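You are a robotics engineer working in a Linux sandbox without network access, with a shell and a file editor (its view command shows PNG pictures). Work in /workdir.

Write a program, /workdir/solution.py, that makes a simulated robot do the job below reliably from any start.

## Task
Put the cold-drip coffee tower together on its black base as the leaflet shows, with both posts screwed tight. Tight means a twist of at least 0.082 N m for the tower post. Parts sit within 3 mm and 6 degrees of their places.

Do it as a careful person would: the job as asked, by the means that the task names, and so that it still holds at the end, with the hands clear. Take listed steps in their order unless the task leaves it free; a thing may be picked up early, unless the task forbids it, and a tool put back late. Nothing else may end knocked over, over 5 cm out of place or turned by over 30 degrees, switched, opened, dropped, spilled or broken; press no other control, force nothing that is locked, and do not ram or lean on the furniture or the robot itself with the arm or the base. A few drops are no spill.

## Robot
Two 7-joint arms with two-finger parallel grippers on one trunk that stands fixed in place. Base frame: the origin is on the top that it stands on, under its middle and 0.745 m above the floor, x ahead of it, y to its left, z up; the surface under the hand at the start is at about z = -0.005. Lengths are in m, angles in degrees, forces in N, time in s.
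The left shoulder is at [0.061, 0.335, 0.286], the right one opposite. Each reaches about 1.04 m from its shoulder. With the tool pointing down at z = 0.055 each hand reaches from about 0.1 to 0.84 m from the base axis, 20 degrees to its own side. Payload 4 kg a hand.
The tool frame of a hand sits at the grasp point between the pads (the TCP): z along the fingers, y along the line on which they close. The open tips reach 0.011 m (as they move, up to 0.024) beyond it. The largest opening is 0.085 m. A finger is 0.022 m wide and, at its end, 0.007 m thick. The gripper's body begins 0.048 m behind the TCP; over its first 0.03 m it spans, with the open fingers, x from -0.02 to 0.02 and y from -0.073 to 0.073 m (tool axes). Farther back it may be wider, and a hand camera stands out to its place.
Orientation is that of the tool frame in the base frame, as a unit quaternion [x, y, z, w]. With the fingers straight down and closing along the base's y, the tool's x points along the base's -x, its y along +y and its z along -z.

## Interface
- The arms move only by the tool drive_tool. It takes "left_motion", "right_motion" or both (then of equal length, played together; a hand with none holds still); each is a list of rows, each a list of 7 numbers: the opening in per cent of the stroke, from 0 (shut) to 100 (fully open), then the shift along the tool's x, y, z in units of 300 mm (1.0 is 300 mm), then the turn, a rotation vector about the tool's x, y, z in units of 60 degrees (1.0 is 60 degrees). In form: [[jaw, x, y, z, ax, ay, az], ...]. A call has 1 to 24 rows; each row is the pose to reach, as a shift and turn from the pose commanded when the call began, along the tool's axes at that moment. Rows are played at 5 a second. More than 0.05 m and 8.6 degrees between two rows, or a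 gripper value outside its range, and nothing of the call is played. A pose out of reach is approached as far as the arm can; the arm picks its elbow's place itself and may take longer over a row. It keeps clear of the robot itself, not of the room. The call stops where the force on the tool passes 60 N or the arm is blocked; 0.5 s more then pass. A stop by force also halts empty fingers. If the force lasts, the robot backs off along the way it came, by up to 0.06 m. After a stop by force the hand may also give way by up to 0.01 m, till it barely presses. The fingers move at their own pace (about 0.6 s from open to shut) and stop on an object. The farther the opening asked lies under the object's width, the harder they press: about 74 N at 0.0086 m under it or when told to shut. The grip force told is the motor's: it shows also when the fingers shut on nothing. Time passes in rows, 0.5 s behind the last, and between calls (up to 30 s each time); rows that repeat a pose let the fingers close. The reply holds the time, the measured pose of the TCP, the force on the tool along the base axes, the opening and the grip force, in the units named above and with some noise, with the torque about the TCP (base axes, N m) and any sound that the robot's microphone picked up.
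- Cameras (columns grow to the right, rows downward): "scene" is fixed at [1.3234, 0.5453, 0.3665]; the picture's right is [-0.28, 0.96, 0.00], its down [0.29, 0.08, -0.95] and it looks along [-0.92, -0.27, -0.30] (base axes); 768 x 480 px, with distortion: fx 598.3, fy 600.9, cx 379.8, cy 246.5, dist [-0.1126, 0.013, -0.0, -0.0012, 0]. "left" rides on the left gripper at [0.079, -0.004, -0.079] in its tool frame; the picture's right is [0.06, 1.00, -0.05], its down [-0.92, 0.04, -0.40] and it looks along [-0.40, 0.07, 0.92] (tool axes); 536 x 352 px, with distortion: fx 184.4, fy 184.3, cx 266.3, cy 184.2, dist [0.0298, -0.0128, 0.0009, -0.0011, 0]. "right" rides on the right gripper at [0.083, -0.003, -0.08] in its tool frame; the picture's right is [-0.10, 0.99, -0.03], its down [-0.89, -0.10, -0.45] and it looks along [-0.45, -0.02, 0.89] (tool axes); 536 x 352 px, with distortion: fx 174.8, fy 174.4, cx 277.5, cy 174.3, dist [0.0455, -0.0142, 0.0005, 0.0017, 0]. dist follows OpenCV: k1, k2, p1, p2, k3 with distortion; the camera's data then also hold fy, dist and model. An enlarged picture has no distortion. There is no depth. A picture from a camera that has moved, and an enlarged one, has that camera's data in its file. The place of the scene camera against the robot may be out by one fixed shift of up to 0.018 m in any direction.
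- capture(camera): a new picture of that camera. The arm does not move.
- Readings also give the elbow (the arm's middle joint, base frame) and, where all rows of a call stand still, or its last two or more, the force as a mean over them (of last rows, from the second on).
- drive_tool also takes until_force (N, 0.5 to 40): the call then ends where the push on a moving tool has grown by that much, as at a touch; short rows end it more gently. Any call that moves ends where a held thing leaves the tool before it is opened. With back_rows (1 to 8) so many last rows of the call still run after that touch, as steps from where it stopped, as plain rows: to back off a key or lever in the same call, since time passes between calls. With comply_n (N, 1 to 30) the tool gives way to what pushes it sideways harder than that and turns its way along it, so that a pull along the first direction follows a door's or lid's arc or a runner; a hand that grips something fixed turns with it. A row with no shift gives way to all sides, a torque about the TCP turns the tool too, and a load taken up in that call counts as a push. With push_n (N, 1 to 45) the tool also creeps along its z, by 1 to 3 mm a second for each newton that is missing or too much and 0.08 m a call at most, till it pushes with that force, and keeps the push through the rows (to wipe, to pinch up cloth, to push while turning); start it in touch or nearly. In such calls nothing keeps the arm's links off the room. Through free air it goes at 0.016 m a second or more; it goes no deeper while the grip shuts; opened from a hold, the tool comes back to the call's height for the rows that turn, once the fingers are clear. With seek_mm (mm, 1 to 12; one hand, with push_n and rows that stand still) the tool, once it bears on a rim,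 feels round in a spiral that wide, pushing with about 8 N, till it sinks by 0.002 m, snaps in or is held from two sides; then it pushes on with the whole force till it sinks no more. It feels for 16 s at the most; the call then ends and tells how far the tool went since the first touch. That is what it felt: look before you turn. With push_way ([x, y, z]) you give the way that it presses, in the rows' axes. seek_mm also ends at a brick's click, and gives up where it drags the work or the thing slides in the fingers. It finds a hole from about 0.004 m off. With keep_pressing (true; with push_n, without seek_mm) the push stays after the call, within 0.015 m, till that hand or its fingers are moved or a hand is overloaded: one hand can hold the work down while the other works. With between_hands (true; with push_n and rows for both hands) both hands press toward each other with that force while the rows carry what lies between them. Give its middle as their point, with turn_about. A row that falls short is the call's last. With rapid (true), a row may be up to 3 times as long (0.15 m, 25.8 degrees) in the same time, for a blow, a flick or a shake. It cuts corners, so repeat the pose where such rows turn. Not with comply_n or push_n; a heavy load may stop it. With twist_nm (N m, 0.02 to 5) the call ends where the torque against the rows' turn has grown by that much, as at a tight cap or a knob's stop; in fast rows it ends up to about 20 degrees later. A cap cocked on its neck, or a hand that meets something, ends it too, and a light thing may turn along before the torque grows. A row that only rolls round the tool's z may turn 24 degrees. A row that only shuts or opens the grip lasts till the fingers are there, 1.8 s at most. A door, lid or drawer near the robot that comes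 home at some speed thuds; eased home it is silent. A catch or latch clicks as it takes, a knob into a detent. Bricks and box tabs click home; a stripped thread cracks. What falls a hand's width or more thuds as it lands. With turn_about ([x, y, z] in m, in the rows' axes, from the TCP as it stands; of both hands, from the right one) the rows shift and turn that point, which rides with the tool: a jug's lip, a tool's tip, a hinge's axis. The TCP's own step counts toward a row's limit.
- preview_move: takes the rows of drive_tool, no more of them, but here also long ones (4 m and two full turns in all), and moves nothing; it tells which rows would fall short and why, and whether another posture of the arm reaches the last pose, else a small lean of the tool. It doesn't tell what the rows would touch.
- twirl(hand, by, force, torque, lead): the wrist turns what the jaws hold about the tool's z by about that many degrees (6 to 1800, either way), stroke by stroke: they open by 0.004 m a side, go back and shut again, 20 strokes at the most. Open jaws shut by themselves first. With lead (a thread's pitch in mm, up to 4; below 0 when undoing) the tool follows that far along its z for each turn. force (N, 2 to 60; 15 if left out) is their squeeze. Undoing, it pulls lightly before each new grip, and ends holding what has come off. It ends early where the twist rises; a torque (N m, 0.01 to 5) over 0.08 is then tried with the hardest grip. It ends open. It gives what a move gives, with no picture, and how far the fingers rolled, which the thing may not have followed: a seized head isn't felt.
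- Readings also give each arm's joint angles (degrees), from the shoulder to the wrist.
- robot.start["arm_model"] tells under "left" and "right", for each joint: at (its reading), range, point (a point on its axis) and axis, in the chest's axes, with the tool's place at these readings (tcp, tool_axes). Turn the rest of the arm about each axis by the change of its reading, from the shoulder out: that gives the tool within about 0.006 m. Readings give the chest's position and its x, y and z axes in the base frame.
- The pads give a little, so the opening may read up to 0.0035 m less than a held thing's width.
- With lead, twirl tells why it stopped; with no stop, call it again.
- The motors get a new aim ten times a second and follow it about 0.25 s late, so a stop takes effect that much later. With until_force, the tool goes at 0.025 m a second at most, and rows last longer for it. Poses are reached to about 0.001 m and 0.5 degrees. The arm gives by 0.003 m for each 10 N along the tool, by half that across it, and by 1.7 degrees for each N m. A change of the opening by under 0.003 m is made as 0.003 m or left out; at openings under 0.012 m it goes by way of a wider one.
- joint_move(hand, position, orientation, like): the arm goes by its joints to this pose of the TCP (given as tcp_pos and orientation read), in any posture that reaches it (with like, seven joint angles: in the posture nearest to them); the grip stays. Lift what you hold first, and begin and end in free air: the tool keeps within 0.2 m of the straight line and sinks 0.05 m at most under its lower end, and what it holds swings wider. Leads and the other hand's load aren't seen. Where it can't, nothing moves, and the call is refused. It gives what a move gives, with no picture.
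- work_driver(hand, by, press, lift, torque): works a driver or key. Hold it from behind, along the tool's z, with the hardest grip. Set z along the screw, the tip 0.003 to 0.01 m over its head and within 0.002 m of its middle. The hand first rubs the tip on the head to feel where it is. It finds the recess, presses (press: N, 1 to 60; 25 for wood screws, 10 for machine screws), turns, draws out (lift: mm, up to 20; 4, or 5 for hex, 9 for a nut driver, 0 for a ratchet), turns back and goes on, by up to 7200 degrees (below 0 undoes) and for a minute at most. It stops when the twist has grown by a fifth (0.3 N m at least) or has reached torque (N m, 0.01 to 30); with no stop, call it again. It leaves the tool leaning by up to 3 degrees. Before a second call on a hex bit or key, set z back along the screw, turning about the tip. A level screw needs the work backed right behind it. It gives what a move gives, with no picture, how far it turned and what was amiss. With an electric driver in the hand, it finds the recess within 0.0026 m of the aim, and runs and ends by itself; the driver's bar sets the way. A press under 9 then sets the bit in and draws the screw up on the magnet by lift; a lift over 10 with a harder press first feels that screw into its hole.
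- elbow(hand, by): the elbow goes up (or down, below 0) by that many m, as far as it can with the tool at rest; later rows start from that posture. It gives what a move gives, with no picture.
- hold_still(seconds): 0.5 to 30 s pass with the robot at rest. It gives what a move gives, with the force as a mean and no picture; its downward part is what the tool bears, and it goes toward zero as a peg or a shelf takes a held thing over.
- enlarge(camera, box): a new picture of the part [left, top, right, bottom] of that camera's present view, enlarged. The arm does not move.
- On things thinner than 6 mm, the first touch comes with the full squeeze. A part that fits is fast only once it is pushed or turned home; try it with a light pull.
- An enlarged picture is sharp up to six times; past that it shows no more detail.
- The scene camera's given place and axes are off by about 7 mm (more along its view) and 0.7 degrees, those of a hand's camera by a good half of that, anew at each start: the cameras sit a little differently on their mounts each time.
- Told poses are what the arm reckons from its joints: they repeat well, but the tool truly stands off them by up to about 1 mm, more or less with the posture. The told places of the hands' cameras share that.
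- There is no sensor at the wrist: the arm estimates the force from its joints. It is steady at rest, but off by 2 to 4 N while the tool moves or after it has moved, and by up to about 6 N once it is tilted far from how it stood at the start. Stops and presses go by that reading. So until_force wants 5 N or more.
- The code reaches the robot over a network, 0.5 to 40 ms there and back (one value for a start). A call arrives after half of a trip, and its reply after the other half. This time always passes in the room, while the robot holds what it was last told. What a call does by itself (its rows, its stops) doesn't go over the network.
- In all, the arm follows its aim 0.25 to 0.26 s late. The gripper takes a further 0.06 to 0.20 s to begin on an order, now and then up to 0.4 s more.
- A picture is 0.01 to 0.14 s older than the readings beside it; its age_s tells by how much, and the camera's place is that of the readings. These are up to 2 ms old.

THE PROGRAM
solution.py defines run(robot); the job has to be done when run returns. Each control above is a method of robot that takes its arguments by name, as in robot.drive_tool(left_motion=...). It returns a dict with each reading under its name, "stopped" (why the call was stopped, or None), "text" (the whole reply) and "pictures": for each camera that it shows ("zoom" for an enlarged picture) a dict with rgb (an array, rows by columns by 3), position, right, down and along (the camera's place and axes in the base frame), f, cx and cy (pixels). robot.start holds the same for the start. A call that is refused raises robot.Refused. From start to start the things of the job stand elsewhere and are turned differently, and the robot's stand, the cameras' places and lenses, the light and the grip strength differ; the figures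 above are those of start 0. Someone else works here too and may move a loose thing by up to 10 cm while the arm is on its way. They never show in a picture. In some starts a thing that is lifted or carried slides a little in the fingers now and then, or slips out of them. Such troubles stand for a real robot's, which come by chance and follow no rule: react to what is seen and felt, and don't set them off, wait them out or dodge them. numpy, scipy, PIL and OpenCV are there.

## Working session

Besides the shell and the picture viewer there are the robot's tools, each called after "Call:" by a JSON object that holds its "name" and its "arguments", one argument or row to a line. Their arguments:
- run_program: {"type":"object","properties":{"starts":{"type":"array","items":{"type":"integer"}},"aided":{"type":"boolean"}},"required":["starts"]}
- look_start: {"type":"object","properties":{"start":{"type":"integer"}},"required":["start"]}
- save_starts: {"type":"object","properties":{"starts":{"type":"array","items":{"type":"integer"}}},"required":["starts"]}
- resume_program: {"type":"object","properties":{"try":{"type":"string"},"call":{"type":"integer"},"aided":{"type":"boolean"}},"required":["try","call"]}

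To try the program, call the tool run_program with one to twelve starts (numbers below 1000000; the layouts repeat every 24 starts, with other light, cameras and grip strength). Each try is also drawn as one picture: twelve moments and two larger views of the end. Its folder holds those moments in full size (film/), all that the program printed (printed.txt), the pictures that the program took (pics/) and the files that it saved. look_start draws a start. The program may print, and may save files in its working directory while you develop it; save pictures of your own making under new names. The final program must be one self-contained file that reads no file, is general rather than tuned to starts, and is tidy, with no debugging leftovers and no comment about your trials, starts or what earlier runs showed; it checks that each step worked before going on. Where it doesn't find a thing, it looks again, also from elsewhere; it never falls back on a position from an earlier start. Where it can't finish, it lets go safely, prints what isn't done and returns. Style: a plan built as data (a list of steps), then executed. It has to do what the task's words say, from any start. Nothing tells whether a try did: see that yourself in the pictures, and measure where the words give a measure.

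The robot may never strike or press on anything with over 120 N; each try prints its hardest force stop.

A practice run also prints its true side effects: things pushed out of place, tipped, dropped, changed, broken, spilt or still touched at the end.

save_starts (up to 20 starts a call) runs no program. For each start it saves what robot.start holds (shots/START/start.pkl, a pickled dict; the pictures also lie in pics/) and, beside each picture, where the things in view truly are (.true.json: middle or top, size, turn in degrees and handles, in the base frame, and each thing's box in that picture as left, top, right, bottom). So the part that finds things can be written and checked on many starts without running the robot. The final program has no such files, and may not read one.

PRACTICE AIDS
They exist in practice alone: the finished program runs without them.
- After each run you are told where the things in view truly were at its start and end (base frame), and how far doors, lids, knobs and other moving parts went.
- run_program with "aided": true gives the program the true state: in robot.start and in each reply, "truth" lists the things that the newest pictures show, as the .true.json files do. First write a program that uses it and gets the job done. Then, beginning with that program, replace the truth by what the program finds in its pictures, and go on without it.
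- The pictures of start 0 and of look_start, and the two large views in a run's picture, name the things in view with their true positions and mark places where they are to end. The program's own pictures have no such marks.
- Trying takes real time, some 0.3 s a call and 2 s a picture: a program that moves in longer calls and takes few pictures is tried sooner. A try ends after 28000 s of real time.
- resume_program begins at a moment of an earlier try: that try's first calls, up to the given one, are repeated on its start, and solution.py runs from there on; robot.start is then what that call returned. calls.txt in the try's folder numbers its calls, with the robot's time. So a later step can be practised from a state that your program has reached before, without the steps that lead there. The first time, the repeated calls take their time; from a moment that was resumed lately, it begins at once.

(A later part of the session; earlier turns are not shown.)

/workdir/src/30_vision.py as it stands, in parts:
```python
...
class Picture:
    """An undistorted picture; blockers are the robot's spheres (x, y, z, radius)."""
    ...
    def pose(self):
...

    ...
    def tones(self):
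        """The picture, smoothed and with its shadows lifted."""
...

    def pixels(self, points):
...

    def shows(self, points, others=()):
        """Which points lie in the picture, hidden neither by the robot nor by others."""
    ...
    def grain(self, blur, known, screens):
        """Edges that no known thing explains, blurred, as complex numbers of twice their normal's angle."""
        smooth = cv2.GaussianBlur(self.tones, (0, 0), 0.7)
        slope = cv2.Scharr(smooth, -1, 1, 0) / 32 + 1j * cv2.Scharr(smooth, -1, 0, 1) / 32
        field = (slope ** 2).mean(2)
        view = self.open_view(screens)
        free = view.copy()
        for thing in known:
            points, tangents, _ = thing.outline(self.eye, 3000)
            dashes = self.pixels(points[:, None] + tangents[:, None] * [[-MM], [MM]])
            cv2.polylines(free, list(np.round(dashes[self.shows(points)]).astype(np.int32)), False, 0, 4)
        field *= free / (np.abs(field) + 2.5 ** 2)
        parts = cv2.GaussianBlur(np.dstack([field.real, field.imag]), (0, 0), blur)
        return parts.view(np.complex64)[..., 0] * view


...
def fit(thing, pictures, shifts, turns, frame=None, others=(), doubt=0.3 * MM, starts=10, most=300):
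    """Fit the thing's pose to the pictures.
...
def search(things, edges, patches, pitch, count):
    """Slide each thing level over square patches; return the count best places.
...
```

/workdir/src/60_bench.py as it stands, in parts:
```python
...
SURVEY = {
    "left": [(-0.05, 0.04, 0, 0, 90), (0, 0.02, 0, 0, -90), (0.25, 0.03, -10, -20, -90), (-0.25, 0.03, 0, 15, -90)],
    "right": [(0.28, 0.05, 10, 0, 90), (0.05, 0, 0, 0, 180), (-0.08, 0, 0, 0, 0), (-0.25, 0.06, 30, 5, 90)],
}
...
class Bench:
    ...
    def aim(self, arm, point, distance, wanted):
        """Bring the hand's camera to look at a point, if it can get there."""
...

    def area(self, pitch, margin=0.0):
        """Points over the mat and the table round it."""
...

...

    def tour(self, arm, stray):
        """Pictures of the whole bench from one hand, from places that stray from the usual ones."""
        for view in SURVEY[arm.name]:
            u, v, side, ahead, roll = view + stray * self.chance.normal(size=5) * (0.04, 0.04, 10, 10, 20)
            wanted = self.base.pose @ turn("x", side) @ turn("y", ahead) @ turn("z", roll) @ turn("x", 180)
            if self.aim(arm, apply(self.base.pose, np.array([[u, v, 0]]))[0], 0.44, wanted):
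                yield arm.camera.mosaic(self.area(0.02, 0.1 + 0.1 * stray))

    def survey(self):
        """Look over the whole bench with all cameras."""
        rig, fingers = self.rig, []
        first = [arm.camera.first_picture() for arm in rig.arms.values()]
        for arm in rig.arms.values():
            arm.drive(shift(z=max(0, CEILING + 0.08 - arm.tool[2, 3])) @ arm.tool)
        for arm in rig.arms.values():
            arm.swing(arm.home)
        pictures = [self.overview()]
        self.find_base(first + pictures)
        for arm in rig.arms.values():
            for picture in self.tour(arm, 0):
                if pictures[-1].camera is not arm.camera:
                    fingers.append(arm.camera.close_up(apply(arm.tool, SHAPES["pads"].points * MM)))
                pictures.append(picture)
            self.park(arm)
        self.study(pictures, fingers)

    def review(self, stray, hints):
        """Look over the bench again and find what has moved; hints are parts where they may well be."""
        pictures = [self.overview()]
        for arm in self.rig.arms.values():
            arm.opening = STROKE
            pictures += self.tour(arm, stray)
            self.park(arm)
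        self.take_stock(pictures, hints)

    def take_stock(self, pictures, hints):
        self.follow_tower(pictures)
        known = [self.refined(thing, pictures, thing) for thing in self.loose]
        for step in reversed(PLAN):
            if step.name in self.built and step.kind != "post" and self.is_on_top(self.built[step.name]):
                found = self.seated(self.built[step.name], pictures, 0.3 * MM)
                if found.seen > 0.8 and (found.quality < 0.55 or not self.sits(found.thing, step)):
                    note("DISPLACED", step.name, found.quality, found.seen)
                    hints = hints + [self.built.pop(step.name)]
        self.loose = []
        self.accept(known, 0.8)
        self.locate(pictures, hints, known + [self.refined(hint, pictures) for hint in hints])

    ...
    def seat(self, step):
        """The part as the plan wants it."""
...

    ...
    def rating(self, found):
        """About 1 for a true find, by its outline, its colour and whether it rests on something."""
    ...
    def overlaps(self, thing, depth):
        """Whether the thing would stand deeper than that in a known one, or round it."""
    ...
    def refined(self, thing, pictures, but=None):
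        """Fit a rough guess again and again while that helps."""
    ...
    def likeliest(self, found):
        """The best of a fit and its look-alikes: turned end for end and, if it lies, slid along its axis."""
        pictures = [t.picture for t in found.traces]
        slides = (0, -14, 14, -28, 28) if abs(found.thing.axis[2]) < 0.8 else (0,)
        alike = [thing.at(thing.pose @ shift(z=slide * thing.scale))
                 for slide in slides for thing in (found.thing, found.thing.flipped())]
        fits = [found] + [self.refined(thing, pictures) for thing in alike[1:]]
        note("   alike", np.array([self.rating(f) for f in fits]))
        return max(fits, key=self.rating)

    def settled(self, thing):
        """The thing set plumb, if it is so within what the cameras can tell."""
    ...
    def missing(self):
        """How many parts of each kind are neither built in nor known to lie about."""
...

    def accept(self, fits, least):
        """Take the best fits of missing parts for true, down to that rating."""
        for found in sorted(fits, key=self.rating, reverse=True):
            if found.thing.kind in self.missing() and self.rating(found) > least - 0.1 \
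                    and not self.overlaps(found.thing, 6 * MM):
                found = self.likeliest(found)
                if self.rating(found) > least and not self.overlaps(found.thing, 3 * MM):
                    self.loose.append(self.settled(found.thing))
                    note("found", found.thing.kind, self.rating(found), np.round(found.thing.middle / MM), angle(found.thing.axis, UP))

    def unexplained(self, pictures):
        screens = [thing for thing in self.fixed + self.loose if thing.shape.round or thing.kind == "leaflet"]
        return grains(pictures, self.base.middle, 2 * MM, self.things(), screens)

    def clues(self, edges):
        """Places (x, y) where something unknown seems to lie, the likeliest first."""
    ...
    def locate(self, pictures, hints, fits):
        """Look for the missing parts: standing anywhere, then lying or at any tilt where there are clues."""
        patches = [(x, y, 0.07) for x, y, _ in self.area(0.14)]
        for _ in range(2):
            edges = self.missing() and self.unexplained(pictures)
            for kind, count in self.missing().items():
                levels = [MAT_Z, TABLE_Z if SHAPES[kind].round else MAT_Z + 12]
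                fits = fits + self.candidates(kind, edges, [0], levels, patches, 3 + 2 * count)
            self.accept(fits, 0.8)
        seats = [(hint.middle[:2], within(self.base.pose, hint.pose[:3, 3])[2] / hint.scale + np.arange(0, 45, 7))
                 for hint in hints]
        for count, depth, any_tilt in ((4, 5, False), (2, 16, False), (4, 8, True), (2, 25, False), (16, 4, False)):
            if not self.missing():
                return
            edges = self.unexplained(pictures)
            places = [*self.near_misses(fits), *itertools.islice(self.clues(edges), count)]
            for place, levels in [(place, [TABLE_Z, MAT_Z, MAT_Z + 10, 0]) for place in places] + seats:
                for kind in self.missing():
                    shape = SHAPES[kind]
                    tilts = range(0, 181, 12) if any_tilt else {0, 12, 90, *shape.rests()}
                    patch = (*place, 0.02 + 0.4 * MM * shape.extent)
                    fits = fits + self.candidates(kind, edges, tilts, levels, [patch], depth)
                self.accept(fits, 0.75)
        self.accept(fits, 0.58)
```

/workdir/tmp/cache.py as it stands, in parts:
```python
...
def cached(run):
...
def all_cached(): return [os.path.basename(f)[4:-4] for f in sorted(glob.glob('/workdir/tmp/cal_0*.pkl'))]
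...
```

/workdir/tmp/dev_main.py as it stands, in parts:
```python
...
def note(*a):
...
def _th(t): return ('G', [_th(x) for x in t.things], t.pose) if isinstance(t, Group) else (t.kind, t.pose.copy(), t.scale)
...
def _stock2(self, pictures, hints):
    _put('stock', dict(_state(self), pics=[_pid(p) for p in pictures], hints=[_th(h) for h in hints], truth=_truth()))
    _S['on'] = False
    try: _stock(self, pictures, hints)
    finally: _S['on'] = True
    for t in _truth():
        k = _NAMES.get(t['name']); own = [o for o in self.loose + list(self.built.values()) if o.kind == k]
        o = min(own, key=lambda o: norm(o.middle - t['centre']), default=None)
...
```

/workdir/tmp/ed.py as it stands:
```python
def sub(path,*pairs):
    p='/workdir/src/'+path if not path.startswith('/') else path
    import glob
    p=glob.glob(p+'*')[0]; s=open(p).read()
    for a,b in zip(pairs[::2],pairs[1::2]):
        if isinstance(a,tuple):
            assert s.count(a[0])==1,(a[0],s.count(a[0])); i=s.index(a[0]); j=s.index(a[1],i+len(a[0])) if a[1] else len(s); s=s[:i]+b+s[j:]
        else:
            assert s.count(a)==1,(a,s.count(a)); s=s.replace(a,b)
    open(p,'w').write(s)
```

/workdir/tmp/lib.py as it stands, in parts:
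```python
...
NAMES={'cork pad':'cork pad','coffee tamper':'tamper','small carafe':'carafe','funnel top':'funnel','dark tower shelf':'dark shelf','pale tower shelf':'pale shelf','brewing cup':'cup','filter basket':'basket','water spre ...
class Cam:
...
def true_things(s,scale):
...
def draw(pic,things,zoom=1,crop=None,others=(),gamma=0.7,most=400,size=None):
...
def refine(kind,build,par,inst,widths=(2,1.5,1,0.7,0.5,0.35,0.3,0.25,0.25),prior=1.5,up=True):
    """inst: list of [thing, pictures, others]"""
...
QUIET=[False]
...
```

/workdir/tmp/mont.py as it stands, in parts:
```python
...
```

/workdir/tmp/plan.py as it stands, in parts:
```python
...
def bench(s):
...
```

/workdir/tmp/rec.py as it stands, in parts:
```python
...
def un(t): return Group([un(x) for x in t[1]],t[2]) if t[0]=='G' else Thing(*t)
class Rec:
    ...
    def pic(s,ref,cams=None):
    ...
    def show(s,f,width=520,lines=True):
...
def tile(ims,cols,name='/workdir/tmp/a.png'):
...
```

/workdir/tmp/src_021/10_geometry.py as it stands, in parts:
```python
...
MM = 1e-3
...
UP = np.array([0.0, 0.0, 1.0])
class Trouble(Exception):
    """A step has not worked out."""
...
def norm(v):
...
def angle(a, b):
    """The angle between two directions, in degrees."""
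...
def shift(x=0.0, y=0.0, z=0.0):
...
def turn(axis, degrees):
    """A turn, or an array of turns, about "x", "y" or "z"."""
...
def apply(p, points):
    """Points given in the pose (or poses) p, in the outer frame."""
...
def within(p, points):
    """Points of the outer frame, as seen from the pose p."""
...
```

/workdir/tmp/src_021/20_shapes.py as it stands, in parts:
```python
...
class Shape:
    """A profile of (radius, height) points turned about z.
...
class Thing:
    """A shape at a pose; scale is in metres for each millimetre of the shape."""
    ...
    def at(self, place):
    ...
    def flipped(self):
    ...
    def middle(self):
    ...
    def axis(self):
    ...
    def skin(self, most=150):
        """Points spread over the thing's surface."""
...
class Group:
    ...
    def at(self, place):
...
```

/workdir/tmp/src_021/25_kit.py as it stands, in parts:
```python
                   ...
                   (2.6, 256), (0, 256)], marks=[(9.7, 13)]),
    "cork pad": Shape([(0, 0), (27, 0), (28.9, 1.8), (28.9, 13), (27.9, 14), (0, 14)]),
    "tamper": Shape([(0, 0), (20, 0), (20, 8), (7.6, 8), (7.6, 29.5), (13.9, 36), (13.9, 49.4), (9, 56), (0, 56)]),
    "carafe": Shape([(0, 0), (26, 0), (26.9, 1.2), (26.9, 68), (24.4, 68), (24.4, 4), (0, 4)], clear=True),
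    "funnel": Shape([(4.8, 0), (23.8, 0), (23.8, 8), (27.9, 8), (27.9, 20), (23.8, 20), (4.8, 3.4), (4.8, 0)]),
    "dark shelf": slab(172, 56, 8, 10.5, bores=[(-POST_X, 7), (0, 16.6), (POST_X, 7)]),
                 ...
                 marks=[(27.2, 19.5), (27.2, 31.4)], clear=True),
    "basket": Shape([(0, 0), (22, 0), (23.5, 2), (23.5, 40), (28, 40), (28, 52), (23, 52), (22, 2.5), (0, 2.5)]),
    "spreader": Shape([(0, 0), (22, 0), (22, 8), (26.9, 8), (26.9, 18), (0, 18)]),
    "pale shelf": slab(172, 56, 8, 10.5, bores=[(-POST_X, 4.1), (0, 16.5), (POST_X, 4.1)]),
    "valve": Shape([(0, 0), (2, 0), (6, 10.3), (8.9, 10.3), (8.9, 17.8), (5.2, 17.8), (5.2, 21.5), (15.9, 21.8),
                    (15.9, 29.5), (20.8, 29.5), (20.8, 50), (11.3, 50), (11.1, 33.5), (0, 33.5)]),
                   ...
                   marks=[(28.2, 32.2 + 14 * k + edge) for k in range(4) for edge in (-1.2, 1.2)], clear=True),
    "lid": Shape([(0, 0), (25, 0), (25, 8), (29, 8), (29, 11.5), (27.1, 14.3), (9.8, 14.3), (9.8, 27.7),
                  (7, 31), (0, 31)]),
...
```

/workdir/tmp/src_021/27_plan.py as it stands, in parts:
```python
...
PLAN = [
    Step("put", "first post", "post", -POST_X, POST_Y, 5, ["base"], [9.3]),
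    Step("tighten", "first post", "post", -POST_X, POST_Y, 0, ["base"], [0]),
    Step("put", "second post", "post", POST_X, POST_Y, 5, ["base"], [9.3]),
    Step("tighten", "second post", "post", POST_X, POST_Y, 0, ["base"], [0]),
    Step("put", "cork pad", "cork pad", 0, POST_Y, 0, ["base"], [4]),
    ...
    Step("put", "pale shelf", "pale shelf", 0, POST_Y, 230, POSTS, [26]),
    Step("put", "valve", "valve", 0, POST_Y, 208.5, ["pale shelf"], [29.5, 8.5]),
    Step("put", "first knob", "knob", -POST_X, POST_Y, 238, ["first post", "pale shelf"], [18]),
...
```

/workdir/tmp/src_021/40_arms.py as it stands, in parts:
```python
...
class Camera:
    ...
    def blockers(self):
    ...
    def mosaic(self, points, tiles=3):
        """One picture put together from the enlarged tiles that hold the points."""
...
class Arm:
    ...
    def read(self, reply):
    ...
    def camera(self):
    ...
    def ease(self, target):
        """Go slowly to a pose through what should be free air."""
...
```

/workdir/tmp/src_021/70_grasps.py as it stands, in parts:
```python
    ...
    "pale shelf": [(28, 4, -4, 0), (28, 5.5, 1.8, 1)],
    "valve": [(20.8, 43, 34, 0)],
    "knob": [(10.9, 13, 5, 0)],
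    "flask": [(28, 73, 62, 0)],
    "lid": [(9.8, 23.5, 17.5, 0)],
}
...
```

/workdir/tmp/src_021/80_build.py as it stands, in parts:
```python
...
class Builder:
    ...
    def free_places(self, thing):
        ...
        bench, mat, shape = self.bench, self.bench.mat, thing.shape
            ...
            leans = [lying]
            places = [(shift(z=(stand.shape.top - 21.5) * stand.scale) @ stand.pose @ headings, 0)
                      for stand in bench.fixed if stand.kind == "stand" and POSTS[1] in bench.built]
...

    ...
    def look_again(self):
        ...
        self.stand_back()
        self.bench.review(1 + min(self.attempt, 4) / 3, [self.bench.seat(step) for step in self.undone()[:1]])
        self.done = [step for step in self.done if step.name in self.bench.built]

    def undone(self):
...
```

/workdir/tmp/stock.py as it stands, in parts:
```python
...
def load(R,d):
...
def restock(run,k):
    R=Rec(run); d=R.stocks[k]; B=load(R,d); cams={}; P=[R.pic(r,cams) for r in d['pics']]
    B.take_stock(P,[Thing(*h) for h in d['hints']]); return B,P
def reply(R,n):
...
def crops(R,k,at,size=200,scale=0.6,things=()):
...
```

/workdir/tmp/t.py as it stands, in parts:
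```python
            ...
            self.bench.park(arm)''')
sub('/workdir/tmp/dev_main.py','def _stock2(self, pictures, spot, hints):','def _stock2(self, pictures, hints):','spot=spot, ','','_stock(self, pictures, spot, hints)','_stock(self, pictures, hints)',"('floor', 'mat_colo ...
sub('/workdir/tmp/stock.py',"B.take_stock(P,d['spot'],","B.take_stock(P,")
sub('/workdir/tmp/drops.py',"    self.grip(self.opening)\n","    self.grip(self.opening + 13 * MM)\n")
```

```bash
cd /workdir/tmp && grep -E "sight|found funnel" ../runs/021_start15/log.txt | awk -F'[[ ]' '$2>970 && $2<1460' | cut -c1-120; cat > t7.py <<'E'
from stock import *
R=Rec('021_start15')
ims=[im for f in R.fits if f['who']=='sight' and 1010<f['call']<1460 for im in R.show(f,390)]
k=[i for i,d in enumerate(R.stocks) if d['call']==1231][0]
th=[Thing(*t) for t in R.stocks[k]['loose'] if t[0]=='funnel']
c=crops(R,k,th[0].middle,size=195,scale=0.33,things=th)
c=c+[c[0]*0]*8
tile(ims[:5]+[np.hstack(c[i:i+2]) for i in (0,2,4,6)],3)
E
python t7.py
```

```text
[976 1610s 4487r] found funnel 0.58 [565. 118.  28.] 89.15
[979 1648s 4517r]   sight 0.53 0.66 0.93 [ 0.3 -0.5  0.4]
[982 1653s 4521r]   sight 0.61 0.47 0.94 [-0.1 -0.1  0.4]
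[1013 1714s 4604r]   sight 0.04 0.93 -0.17 [ 0.5  0.6 -0. ]
[1121 1832s 5062r] found funnel 0.65 [609. 145.   8.] 165.93
[1125 1871s 5106r]   sight 0.37 1.00 0.40 [-0.2  0.2  0.1]
[1231 1978s 5419r] found funnel 0.60 [609. 145.   6.] 164.33
[1235 2019s 5450r]   sight 0.36 1.00 0.38 [ 1.1  0.7 -0.2]
[1341 2115s 5686r] found funnel 0.59 [609. 145.   6.] 163.29
[1346 2156s 5716r]   sight 0.36 0.99 0.32 [ 1.8  0.8 -0.1]
[1453 2260s 5967r] found funnel 0.63 [608. 145.   6.] 164.03
[1458 2301s 5997r]   sight 0.13 0.08 0.00 [0.1 0.  0. ]
```

View /workdir/tmp/a.png

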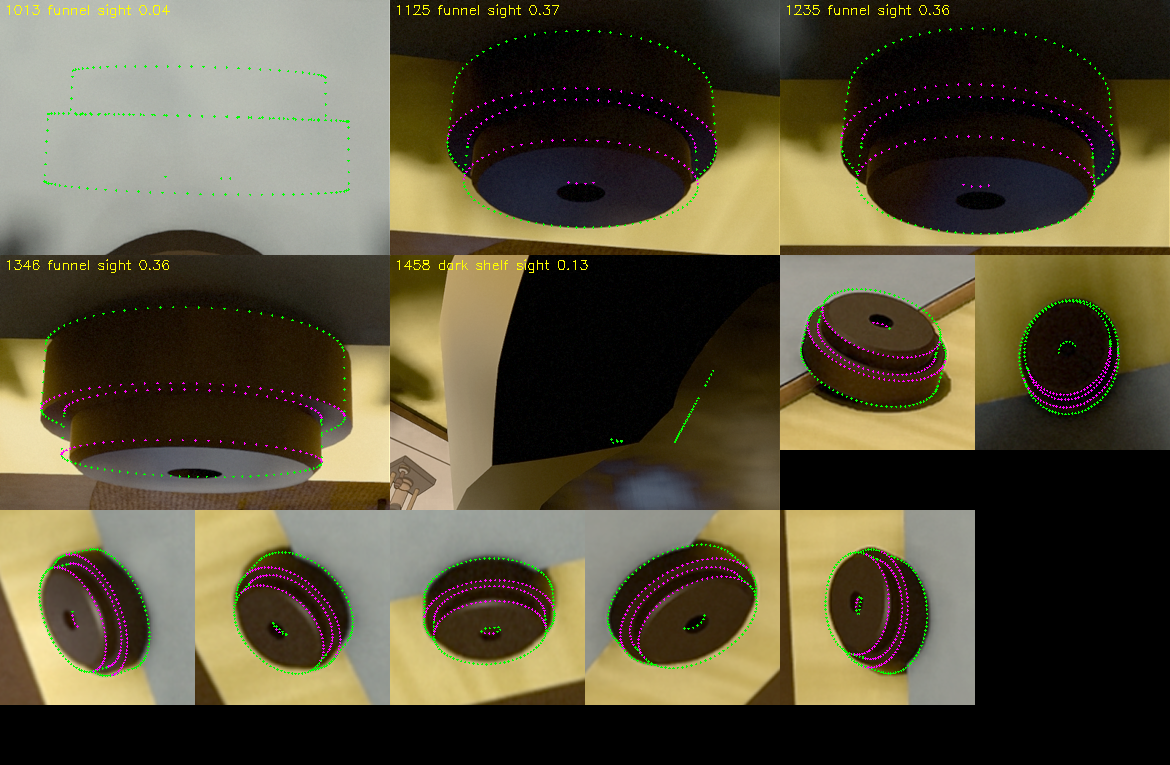

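```bash
cd /workdir/tmp && cat > harvest.py <<'E'
"""small cropped instances of each kind from the runs, for refining the shapes"""
from stock import *
out=[]
def crop(p,th):
    u=p.pixels(th.skin()); lo=np.clip(u.min(0)-25,0,p.size).astype(int); hi=np.clip(u.max(0)+25,0,p.size).astype(int)
    if (hi-lo).min()<30: return None
    return dict(cam=p.camera.name,pose=p.pose,f=p.f,c=p.centre-lo,rgb=cv2.imencode('.png',p.rgb[lo[1]:hi[1],lo[0]:hi[0]])[1],covered=p.covered[lo[1]:hi[1],lo[0]:hi[0]].copy(),blockers=p.blockers.astype(np.float32))
for run in sys.argv[1:]:
    R=Rec(run); out=[]
    for i,f in enumerate(R.fits):
        if f['who'] in('sight','weigh_up') and f['score']>0.33 and f['starts']==10:
            th=un(f['out']); out.append(dict(run=run,who=f['who'],thing=f['out'],others=f['others'],pics=[c for c in (crop(R.pic(r),th) for r in f['pics']) if c]))
    seen=[]
    for d in R.stocks:
        T=[Thing(*t) for t in d['loose']]; new=[t for t in T if angle(t.axis,UP)>30 and not any(norm(t.middle-m)<0.01 for m in seen) and any(NAMES.get(o['name'])==t.kind and norm(t.middle-o['centre'])<0.005 for o in d.get('truth',[]))]
        if new:
            cams={}; P=[R.pic(r,cams) for r in d['pics']]
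            for t in new:
                seen.append(t.middle); out.append(dict(run=run,who='stock',thing=(t.kind,t.pose,t.scale),others=[o for o in d['loose']+list(d['built'].values()) if not np.allclose(o[1],t.pose)],pics=[c for c in (crop(p,t) for p in P if p.shows(t.middle[None]).all()) if c]))
    pickle.dump(out,open(f'inst_{run}.pkl','wb')); print(run,len(out),[(o['thing'][0],round(angle(o['thing'][1][:3,2],UP))) for o in out if o['who']=='stock'])
E
(python harvest.py 021_start12 021_start14 021_start16 018_start1 018_start2 018_start3 & python harvest.py 021_start13 021_start15 018_start20 018_start10 018_start18 018_start5; wait)
cat > inst.py <<'E'
from rec import *
def insts(kind):
    out=[]
    for f in sorted(glob.glob('/workdir/tmp/inst_0*.pkl')):
        for o in pickle.load(open(f,'rb')):
            if o['thing'][0]!=kind: continue
            P=[Picture(Cam(c['cam']),dict(right=c['pose'][:3,0],down=c['pose'][:3,1],along=c['pose'][:3,2],position=c['pose'][:3,3],f=c['f'],cx=c['c'][0],cy=c['c'][1],rgb=cv2.imdecode(c['rgb'],1),covered=c['covered']),c['blockers']) for c in o['pics']]
            out.append([Thing(*o['thing']),P,[un(x) for x in o['others']],o['who'],o['run']])
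    return out
E
python - <<'E'
import sys; sys.path.insert(0,'/workdir/tmp')
from inst import *
ims=[]
for k in ['cork pad','tamper','carafe','funnel','cup','basket','spreader','knob','flask','lid']:
    I=[i for i in insts(k) if i[3]=='weigh_up' and i[1][-1].camera.name=='scene']
    I.sort(key=lambda i:-np.percentile(i[1][-1].rgb,40))
    for i in I[:2]: ims.append(draw(i[1][-1],[i[0]],crop=i[0],size=270,most=130,gamma=0.6))
tile(ims,5)
E
```

```text
021_start12 78 []
021_start14 55 []
021_start16 80 []
018_start1 58 []
018_start2 63 []
018_start3 62 []
021_start13 68 []
021_start15 85 [('tamper', 98), ('funnel', 166)]
018_start20 70 []
018_start10 62 []
018_start18 62 []
018_start5 62 []
```

View /workdir/tmp/a.png

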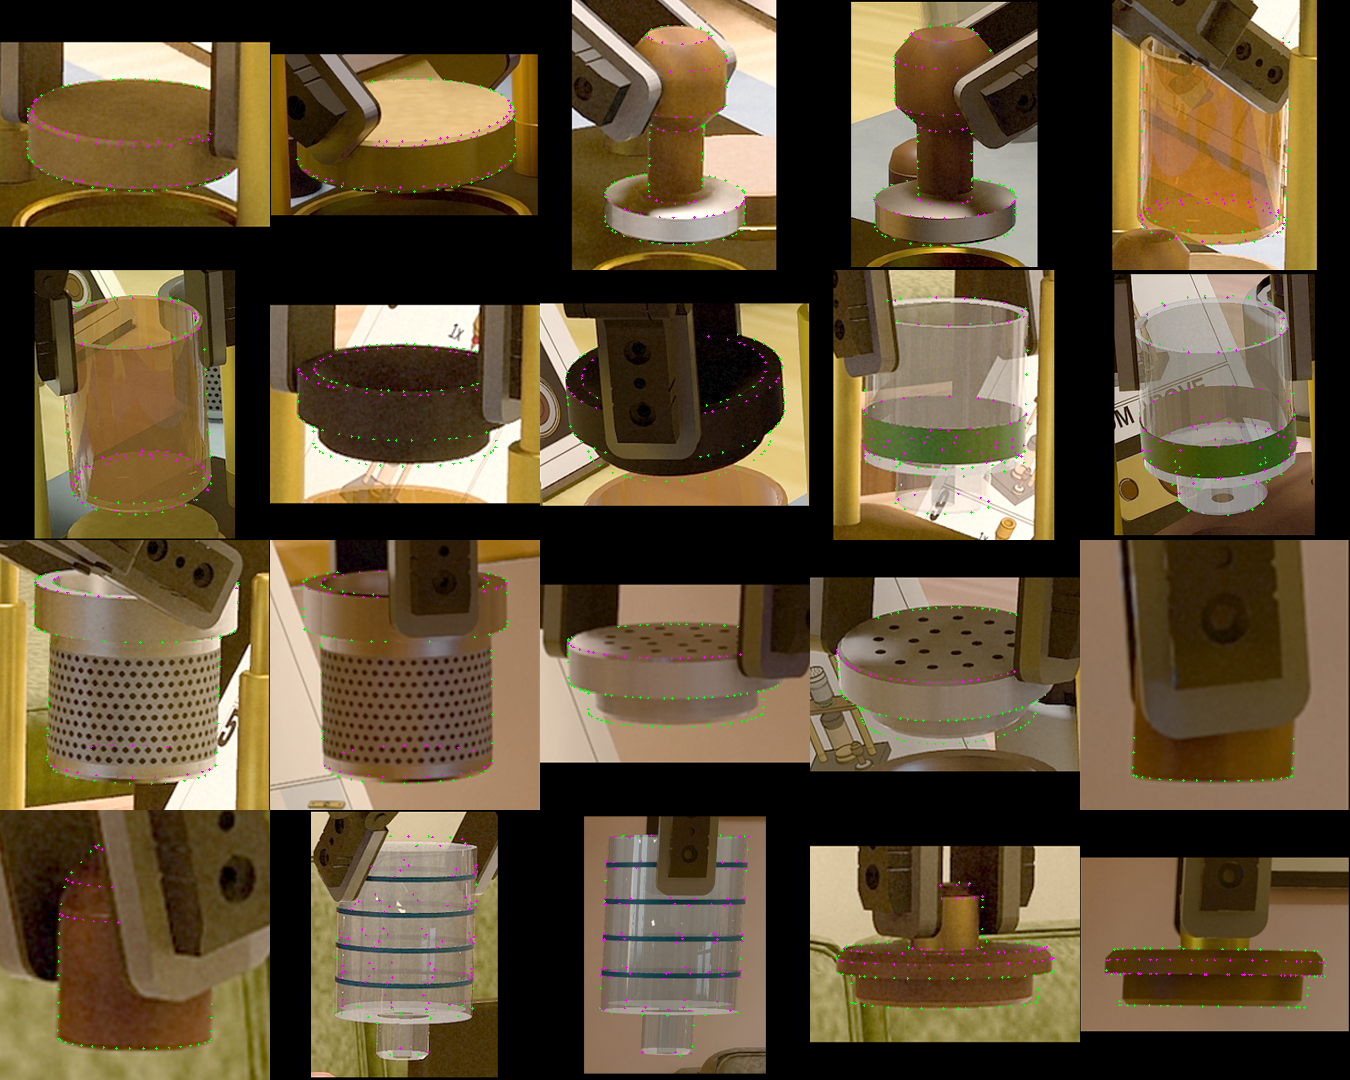

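```bash
cd /workdir/tmp && cat > ref2.py <<'E'
from inst import *
D={
'funnel':(lambda h,c,cz,s,z1,R,i,hz:Shape([(h,0),(c,0),(s,cz),(s,z1),(R,z1),(R,20),(i,20),(h,hz),(h,0),(c,0)]),dict(h=4.8,c=22,cz=2,s=23.5,z1=8,R=27.9,i=23.8,hz=3.4)),
'spreader':(lambda c,cz,s,z1,R:Shape([(0,0),(c,0),(s,cz),(s,z1),(R,z1),(R,18),(0,18)]),dict(c=20,cz=2,s=21.6,z1=8,R=26.9)),
'lid':(lambda c,cz,s,z1,R,z2,r2,z3,k,z4,k2:Shape([(0,0),(c,0),(s,cz),(s,z1),(R,z1),(R,z2),(r2,z3),(k,z3),(k,z4),(k2,31),(0,31)]),dict(c=23,cz=2,s=24.6,z1=8,R=29,z2=11.5,r2=27.1,z3=14.3,k=9.8,z4=27.7,k2=7)),
'cork pad':(lambda c,cz,R,z2,r2:Shape([(0,0),(c,0),(R,cz),(R,z2),(r2,14),(0,14)]),dict(c=27.5,cz=1.5,R=28.9,z2=13,r2=27.9)),
'tamper':(lambda c,cz,R,z1,n,z2,h,z3,z4,t:Shape([(0,0),(c,0),(R,cz),(R,z1),(n,z1),(n,z2),(h,z3),(h,z4),(t,56),(0,56)]),dict(c=19,cz=1,R=20,z1=8,n=7.6,z2=29.5,h=13.9,z3=36,z4=49.4,t=9)),
'basket':(lambda c,cz,s,z1,R,i,i2:Shape([(0,0),(c,0),(s,cz),(s,z1),(R,z1),(R,52),(i,52),(i2,2.5),(0,2.5)]),dict(c=22,cz=2,s=23.5,z1=40,R=28,i=22.7,i2=22)),
'valve':(lambda r0,r1,z1,r2,z2,rn,z3,rb,zb,r3,z4,r4,i:Shape([(0,0),(r0,0),(r1,z1),(r2,z1),(r2,z2),(rn,z2),(rn,z3),(rb,z3),(r3,zb),(r3,z4),(r4,z4),(r4,50),(i,50),(11.1,33.5),(0,33.5)]),dict(r0=2,r1=6,z1=10.3,r2=8.9,z2=17.8,rn=5.2,z3=21.6,rb=14.5,zb=23,r3=15.9,z4=29.5,r4=20.8,i=11.3)),
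}
for k in sys.argv[1:]:
    I=[i[:3] for i in insts(k)][:70]; refine(k,*D[k],I,widths=(0.7,0.5,0.35,0.3,0.25,0.25),up=False)
E
(timeout 570 python ref2.py funnel spreader lid 'cork pad' & timeout 570 python ref2.py tamper basket valve; wait)
```

```text
tamper score 0.68 72 c=18.93, cz=0.75, R=19.93, z1=7.86, n=7.87, z2=29.80, h=13.93, z3=35.95, z4=49.84, t=8.93
basket score 0.70 59 c=21.37, cz=1.77, s=23.47, z1=39.93, R=27.89, i=22.99, i2=21.84
valve score 0.69 58 r0=2.03, r1=5.97, z1=11.28, r2=8.85, z2=18.21, rn=4.97, z3=22.29, rb=14.40, zb=22.84, r3=15.76, z4=30.36, r4=20.85, i=11.03
funnel score 0.63 74 h=4.97, c=20.72, cz=1.20, s=22.47, z1=8.02, R=27.76, i=23.80, hz=4.03
spreader score 0.76 49 c=16.13, cz=1.40, s=20.13, z1=8.83, R=26.89
lid score 0.68 46 c=22.10, cz=1.54, s=23.94, z1=7.98, R=28.82, z2=11.90, r2=26.85, z3=14.10, k=9.88, z4=28.07, k2=6.95
cork pad score 0.74 64 c=27.72, cz=0.80, R=28.94, z2=12.81, r2=28.02
```

```bash
cd /workdir/tmp && python - <<'E'
from ed import sub
sub('25_kit',
'[(0, 0), (27, 0), (28.9, 1.8), (28.9, 13), (27.9, 14), (0, 14)]','[(0, 0), (27.9, 0), (28.9, 1), (28.9, 13), (27.9, 14), (0, 14)]',
'''[(0, 0), (20, 0), (20, 8), (7.6, 8), (7.6, 29.5), (13.9, 36), (13.9, 49.4), (9, 56), (0, 56)]),''','''[(0, 0), (19, 0), (20, 1), (20, 8), (7.9, 8), (7.9, 30), (13.9, 36), (13.9, 50), (9, 56),
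                     (0, 56)]),''',
'''[(4.8, 0), (23.8, 0), (23.8, 8), (27.9, 8), (27.9, 20), (23.8, 20), (4.8, 3.4), (4.8, 0)]),''','''[(5, 0), (20.9, 0), (22.7, 1.6), (22.7, 8), (27.9, 8), (27.9, 20), (23.9, 20), (5, 4), (5, 0),
                     (20.9, 0)]),''',
'(0, 0), (22, 0), (23.5, 2), (23.5, 40), (28, 40), (28, 52)','(0, 0), (21.5, 0), (23.5, 2), (23.5, 40), (28, 40), (28, 52)',
'(0, 0), (22, 0), (22, 8), (26.9, 8)','(0, 0), (18.5, 0), (20.5, 2), (20.5, 8), (26.9, 8)',
('''    "valve": Shape(''','''    "knob"'''),'''    "valve": Shape([(0, 0), (2, 0), (6, 11), (8.9, 11), (8.9, 18), (5, 18), (5, 22), (14.5, 22), (15.8, 23),
                    (15.8, 30), (20.9, 30), (20.9, 50), (11.1, 50), (11, 33), (0, 33)]),
''',
('''    "lid": Shape(''','''    "shade"'''),'''    "lid": Shape([(0, 0), (22.1, 0), (24, 1.8), (24, 8), (28.9, 8), (28.9, 12), (26.9, 14), (9.9, 14), (9.9, 28),
                  (7, 31), (0, 31)]),
''')
sub('27_plan','208.5, ["pale shelf"], [29.5, 8.5]','208, ["pale shelf"], [30, 8]','241.5','241','318.5','318')
sub('80_build','stand.shape.top - 21.5)','stand.shape.top - 22)')
sub('70_grasps','(20.8, 43','(20.9, 43','(9.8, 23.5','(9.9, 23.5')
E
python - <<'E'
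from inst import *
ims=[]
for k in ['funnel','spreader']:
    I=[i for i in insts(k) if i[3]=='weigh_up' and i[1][-1].camera.name=='scene']
    I.sort(key=lambda i:-np.percentile(i[1][-1].rgb,40))
    for i in I[:3]:
        f=fit(i[0],i[1][-1:],(0.5,0.5,0.5),(0.5,0.5,0),others=i[2]); ims.append(draw(i[1][-1],[f.thing],crop=i[0],size=440,most=200,gamma=0.6)[70:380])
tile(ims,3)
i=[i for i in insts('funnel') if i[3]=='stock'][0]; print(fit(i[0],i[1],(2,2,2),(3,3,0)).quality)
print([round(fit(i[0],i[1],(2,2,2),(3,3,0)).quality,2) for i in insts('funnel') if i[3]=='sight' and i[0].axis[2]<0])
E
```

```text
0.9365169040244236
[np.float64(0.89), np.float64(0.9), np.float64(0.99)]
```

View /workdir/tmp/a.png

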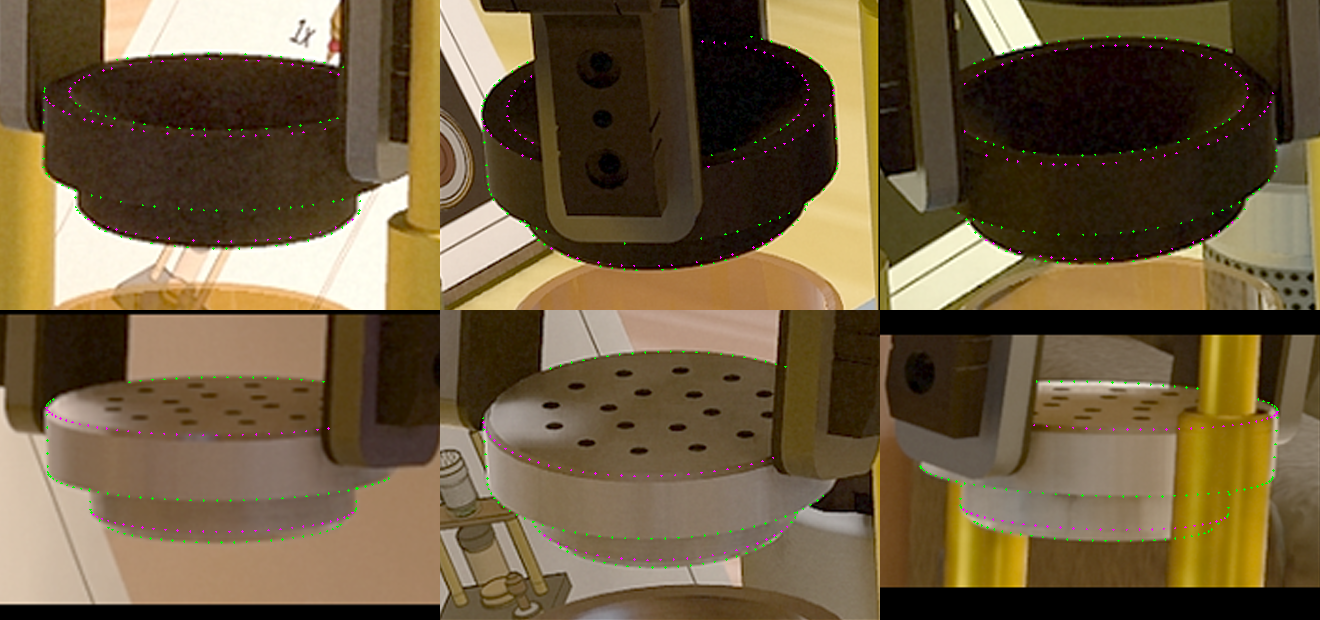

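```bash
cd /workdir/tmp && python - <<'E'
from ed import sub
sub('25_kit','(26.9, 8), (26.9, 18), (0, 18)','(26.9, 8), (26.9, 17), (25.9, 18), (0, 18)')
E
awk -F'[[ ]' '($2>=227 && $2<235)||($2>=333 && $2<362)||($2>=463 && $2<500)' ../runs/021_start12/log.txt | sed -e 's/ [0-9]*s [0-9]*r\]/]/' | grep -vE "alike|found [^p]|found pa|settled|elbow|clue" | cut -c1-130
```

```text
[227]   tower 0.70 8.73 [-0.17  0.15  0.   -0.   -0.    0.01]
[227] found post 1.13 [ 591. -211.  122.] 0.08
[227] found post 0.98 [433. -16. 123.] 0.18
[227] WRONG post [0.434, -0.016, 0.14] 0 (array([433., -16., 123.]), 0)
[227] first post left 0 -0.00 0.53
[230]   sight 0.64 0.87 0.89 [ 1.6 -1.3 -0.1]
[232] TROUBLE put the first post something is in the way
[333]   tower 0.70 7.94 [-0.08  0.01  0.    0.    0.   -0.02]
[333] found post 1.15 [ 591. -211.  122.] 0.12
[333] found post 0.93 [434. -16. 123.] 0.11
[333] WRONG post [0.434, -0.016, 0.14] 0 (array([434., -16., 123.]), 0)
[333] first post left 0 -0.00 0.72
[336]   sight 0.64 0.88 0.88 [ 1.2 -0.7  0.1]
[339]   sight 0.67 0.88 0.91 [ 0.5 -0.2 -0. ]
[360] TROUBLE put the first post the move was stopped in row 2 (left hand): the force on the tool passed its limit at 64 N (the re
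[463]   tower 0.70 8.38 [-0.07  0.12 -0.   -0.   -0.   -0.  ]
[463] found post 1.12 [ 591. -211.  121.] 0.27
[463] found post 0.90 [433. -16. 128.] 0.18
[463] WRONG post [0.434, -0.016, 0.14] 0 (array([433., -16., 128.]), 0)
[463] first post left 15 2.56 1.64
[466]   sight 0.69 0.86 0.98 [ 1.3 -0.7  0. ]
[469]   sight 0.68 0.92 0.91 [0.4 0.2 0.1]
[475]   grip 12.80 12.51
[480]   tower 0.69 1.98 [ 0.34  0.07  0.   -0.   -0.   -0.  ]
[481]   held 0.67 0.69 0.82 [ 0.62 -0.02  0.22  0.04  0.06  0.01]
[481]   gap 30.00
[484]   anchor left 1 0.73 0.27 [-0.12  0.15 -0.17  0.   -0.    0.07]
[485]   anchor scene 1 0.85 0.13 [-0.02 -0.38 -0.06  0.   -0.   -0.  ]
[485]   held 0.61 0.61 1.21 [-1.33 -0.12 -0.65  0.04 -0.23  0.01]
[489]   lower -2.00 [-0.26 -0.65 -2.53] False [ 0.5 -0.5 -2.4]
[493]   tower 0.68 1.93 [-0.09 -0.1   0.   -0.    0.    0.02]
[494]   anchor left 1 0.73 0.49 [-0.03 -0.07 -0.12  0.    0.    0.1 ]
[495]   anchor scene 1 0.78 0.24 [ 0.04 -0.25 -0.16  0.   -0.   -0.  ]
[495]   sits post 0.76 0.76 1.39 [ 0.1  0.1 -0.7  0.1  0.2 -0. ] [ 0.1  0.1 -0.7  0.1  0.2 -0. ]
[495] DONE put first post
[495] tighten left
[499]   sight 0.75 1.00 1.07 [ 0.3 -0.5 -0. ]
```

```bash
cd /workdir/tmp && cat rep.py | head -20; python - <<'E'
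import re
txt=open('/workdir/runs/021_start12/replies.txt').read()
for n in list(range(337,361,2))+[360]:
    if '\n[%d] '%n not in txt: continue
    a,b=txt.split('\n[%d] '%n)[1].split('\n')[:2]
    print(n,a[26:90],*[re.search(k+r': (\[.*?\])',b).group(1) for k in('left_tcp_pos','left_wrist_force')])
E
```

```text
from cmds import *
for n,name,k,r in parse(sys.argv[1]):
    if int(sys.argv[2])<=n<=int(sys.argv[3]):
        h=k.pop('hand',None) or ('left' if 'left_motion' in k else 'right'); m=k.pop(h+'_motion',(0,[]))
        extra={a:b for a,b in r.items() if not a.startswith(('left','right','chest','t'))}
        print(n,h[0],name[:5],r['t'],m[0],np.round(m[1],1).tolist(),{a:b for a,b in k.items() if a!='push_way'} or '',np.round(np.array(r[h+'_tcp_pos'])/MM,1).tolist(),'F',r[h+'_wrist_force'],'M',r[h+'_moment'],'w %.1f'%(r[h+'_grip_width']/MM),r[h+'_grasp_force'],str(extra or '')[:int(os.environ.get('L',60))])
337  (1, [25.51, 1.46, -0.46, 7.94, -0.07, -0.0, 0.06])}  [0.4353, -0.0168, 0.2771] [0.1, 0.1, -0.1]
341  (3, [25.51, 0.5, 0.04, 3.73, 0.01, 0.23, 0.15])}  [0.437, -0.0188, 0.2133] [-1.7, 0.5, 16.9]
343  (3, [25.51, -1.3, 1.28, -0.2, 0.0, -0.0, -0.0])}  [0.436, -0.0172, 0.2135] [-1.8, 0.9, 17.7]
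345  (3, [25.51, 0.46, 0.04, 3.64, 0.01, 0.22, -0.0])}  [0.4376, -0.0191, 0.2135] [-0.8, 0.8, 28.2]
347  (3, [25.51, -1.3, -2.04, -0.1, 0.0, -0.0, -0.0])}  [0.436, -0.0174, 0.2133] [0.2, -0.5, 27.9]
349  (3, [25.51, 0.26, 0.07, 3.54, -0.04, 0.09, -0.0])}  [0.4372, -0.0192, 0.2133] [-0.6, 0.9, 40.2]
351  (3, [25.51, -1.26, 1.57, -0.11, 0.01, 0.22, 0.06])}  [0.4356, -0.0176, 0.2136] [-0.4, -1.0, 38.6]
353  (3, [25.51, -0.77, -1.44, -0.4, -0.02, 0.15, -0.0])}  [0.4364, -0.0173, 0.2133] [-0.2, -0.6, 44.3]
355  (3, [25.51, 0.12, 0.13, 0.01, 1.6, -1.18, 0.1])}  [0.4362, -0.017, 0.2132] [-0.3, -0.8, 43.9]
357  (3, [25.51, 0.3, 0.2, 3.33, 0.05, 0.13, 0.0])}  [0.4376, -0.0186, 0.2131] [-0.8, 0.1, 54.4]
359  (3, [25.51, -0.97, -1.45, -0.08, -0.02, -0.06, -0.06])}  [0.4356, -0.0172, 0.2131] [-0.4, -0.5, 53.2]
360  (3, [25.51, 0.08, 0.17, 3.76, 0.0, 0.0, 0.0])}  [0.4371, -0.0188, 0.2137] [-0.6, -0.7, 1.1]
```

```bash
cd /workdir/tmp && python - <<'E'
from ed import sub
sub('20_shapes','''        out = np.maximum(np.abs(points[..., :2]) - self.stretch, 0)
        r = np.hypot(out[..., 0], out[..., 1]) / self.CELL
''','''        x, y = (np.abs(points[..., k]) - self.stretch[k] for k in (0, 1))
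        r = np.hypot(np.maximum(x, 0), np.maximum(y, 0)) / self.CELL
''','''        far = far + np.hypot(r - i, z - j) * self.CELL
''','''        far = far + np.hypot(r - i, z - j) * self.CELL
        if not self.round:
            faces = np.abs(points[..., 2] - self.middle[2]) - (self.top - self.foot) / 2
            far = np.maximum(far + np.minimum(np.maximum(x, y), 0), faces)
''')
sub('40_arms','''        self.ease(target)
        for tries in range(30):
''','''        force = self.force
        self.ease(target)
        for tries in range(30):
            if norm(self.force) > norm(force) + 14:
                raise Trouble("something is in the way")
''')
E
cat > t8.py <<'E'
from stock import *
import lib
R=Rec('021_start13'); at=np.array([0.039,0.429,0.007]); ims=[]
for k,d in enumerate(R.stocks):
    if 970<d['call']<1200:
        c=crops(R,k,at,size=200,scale=0.9); ims+=c; B=load(R,d); cams={}; P=[R.pic(r,cams) for r in d['pics']]; lib.QUIET[0]=True
        B.loose=[t for t in B.loose if t.kind!='spreader']
        print(len(c),within(B.base.pose,at),[i for i,p in enumerate(itertools.islice(B.clues(B.unexplained(P)),80)) if norm(p-at[:2])<0.04])
tile(ims,6)
E
python t8.py
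```

```text
0 [-0.55  0.03 -0.02] []
3 [-0.55  0.03 -0.02] [13, 49]
1 [-0.55  0.03 -0.02] [3, 35]
```

View /workdir/tmp/a.png

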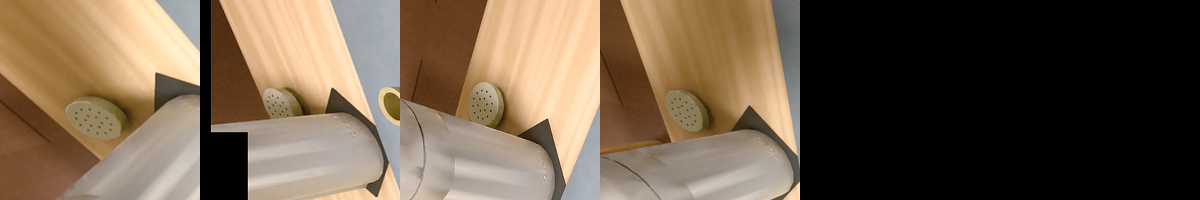

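```bash
cd /workdir/tmp && python - <<'E'
from ed import sub
sub('60_bench','''        """The best of a fit and its look-alikes: turned end for end and, if it lies, slid along its axis."""
        pictures = [t.picture for t in found.traces]
        slides = (0, -14, 14, -28, 28) if abs(found.thing.axis[2]) < 0.8 else (0,)
        alike = [thing.at(thing.pose @ shift(z=slide * thing.scale))
                 for slide in slides for thing in (found.thing, found.thing.flipped())]
        fits = [found] + [self.refined(thing, pictures) for thing in alike[1:]]
''','''        """The best of a fit and its look-alikes: turned end for end and, if it is long or lies, slid along its axis."""
        pictures = [t.picture for t in found.traces]
        slides = range(-32, 33, 8) if found.thing.kind == "post" or abs(found.thing.axis[2]) < 0.8 else [0]
        fits = [found] + [self.refined(thing.at(thing.pose @ shift(z=slide * thing.scale)), pictures)
                          for slide in slides for thing in (found.thing, found.thing.flipped())]
''',
('''    def accept(self''','''    def unexplained('''),'''    def is_outdone(self, found, fits):
        """Whether a fit may well show just a piece of a taller part that is missing too."""
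        thing, least = found.thing, max(0.72, self.rating(found) - 0.2)
        return any(rival.thing.shape.top > thing.shape.top and norm((rival.thing.middle - thing.middle)[:2]) < 8 * MM
                   and rival.thing.kind in self.missing() and self.rating(rival) > least for rival in fits)

    def accept(self, fits, least):
        """Take the best fits of missing parts for true, down to that rating."""
        fits = [found for found in fits if found.quality > least - 0.1]
        for found in sorted(fits, key=self.rating, reverse=True):
            if found.thing.kind in self.missing() and self.rating(found) > least - 0.1 \\
                    and not self.overlaps(found.thing, (30 if found.thing.kind == "post" else 6) * MM):
                found = self.likeliest(found)
                if self.rating(found) > least and not (self.overlaps(found.thing, 3 * MM) or self.is_outdone(found, fits)):
                    self.loose.append(self.settled(found.thing))
                    note("found", found.thing.kind, self.rating(found), np.round(found.thing.middle / MM), angle(found.thing.axis, UP))

''',
'''        seats = [(hint.middle[:2], within(self.base.pose, hint.pose[:3, 3])[2] / hint.scale + np.arange(0, 45, 7))
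                 for hint in hints]
''','''        seats = [(self.seat(step).middle[:2], step.z + np.arange(0, max(45, step.rims[0] + 7), 7)) for step in hints]
''',
'''hints = hints + [self.built.pop(step.name)]
''','''del self.built[step.name]
                    hints = hints + [step]
''','''known + [self.refined(hint, pictures) for hint in hints]''','''known + [self.refined(self.seat(step), pictures) for step in hints]''',
'''hints are parts where they may well be."""''','''hints are steps whose part may be near its seat."""''',
('''    def tour(self''','''    def survey('''),'''    def tour(self, arm, stray=0, spread=1):
        """Pictures of the bench from one hand; the places may stray from the usual ones and be spread wider."""
        for view in SURVEY[arm.name]:
            u, v, side, ahead, roll = view + stray * self.chance.normal(size=5) * (0.04, 0.04, 10, 10, 20)
            wanted = self.base.pose @ turn("x", side) @ turn("y", ahead) @ turn("z", roll) @ turn("x", 180)
            points = apply(self.base.pose, np.array([(u * spread, v, 0), (u, v, 0)]))
            if any(self.aim(arm, point, 0.44, wanted) for point in points):
                yield arm.camera.mosaic(self.area(0.02, 0.1 * (stray + spread)))

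''','def review(self, stray, hints):','def review(self, spread, hints):','self.tour(arm, stray)\n','self.tour(arm, 1, spread)\n','self.tour(arm, 0)','self.tour(arm)')
sub('80_build','self.bench.review(1 + min(self.attempt, 4) / 3, [self.bench.seat(step) for step in self.undone()[:1]])','self.bench.review(1 + 0.8 * (self.attempt % 2), self.undone()[:1])')
sub('30_vision','''        smooth = cv2.GaussianBlur(self.tones, (0, 0), 0.7)
        slope = cv2.Scharr(smooth, -1, 1, 0) / 32 + 1j * cv2.Scharr(smooth, -1, 0, 1) / 32
        field = (slope ** 2).mean(2)
''','''        field = np.zeros(self.covered.shape, np.complex64)
        for channel in range(3):
            smooth = cv2.GaussianBlur(self.tones[..., channel] / 32, (0, 0), 0.7)
            field += (cv2.Scharr(smooth, -1, 1, 0) + 1j * cv2.Scharr(smooth, -1, 0, 1)) ** 2 / 3
''')
sub('/workdir/tmp/dev_main.py',"hints=[_th(h) for h in hints]","hints=[h.name for h in hints]")
sub('/workdir/tmp/stock.py',"[Thing(*h) for h in d['hints']]","[next(s for s in PLAN if s.name==h) if isinstance(h,str) else min((s for s in PLAN if s.kind==h[0]),key=lambda s:norm(B.seat(s).pose[:3,3]-h[1][:3,3])) for h in d['hints']]")
E
cat > sv.py <<'E'
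"""survey check on the cached calibrations"""
from cache import *
import resource
for run in all_cached()[int(sys.argv[1])::2] if sys.argv[1] in '01' else sys.argv[1:]:
    s=int(run.split('start')[1]); B,P=cached(run); L=[]; lib.note=lambda *a:L.append(a); t0=time.time()
    B.locate(P,[],[]); bad=[]
    for t in true_things(s%24,B.base.scale):
        n=min([o for o in B.loose if o.kind==t.kind],key=lambda o:norm(o.middle-t.middle),default=None)
        if n is None: bad.append('MISSING '+t.kind)
        elif norm(n.middle-t.middle)>3*MM or abs(angle(n.axis,UP)-t.tilt)>3: bad.append('%s off %.1f tilt %.0f/%d'%(t.kind,norm(n.middle-t.middle)/MM,angle(n.axis,UP),t.tilt))
    print(s,'%.0fs'%(time.time()-t0),bad,['%s %.2f'%a[1:3] for a in L if a[0]=="found" and a[2]<0.85],resource.getrusage(0).ru_maxrss//1024,flush=True); del B,P
E
(python sv.py 0 > sv0.txt 2>&1 & python sv.py 1 > sv1.txt 2>&1; wait); cat sv0.txt sv1.txt
```

```text
Still running in the background as job /tmp/bash_jobs.1000/9a91bbfd6f2e (pid 17252).
```

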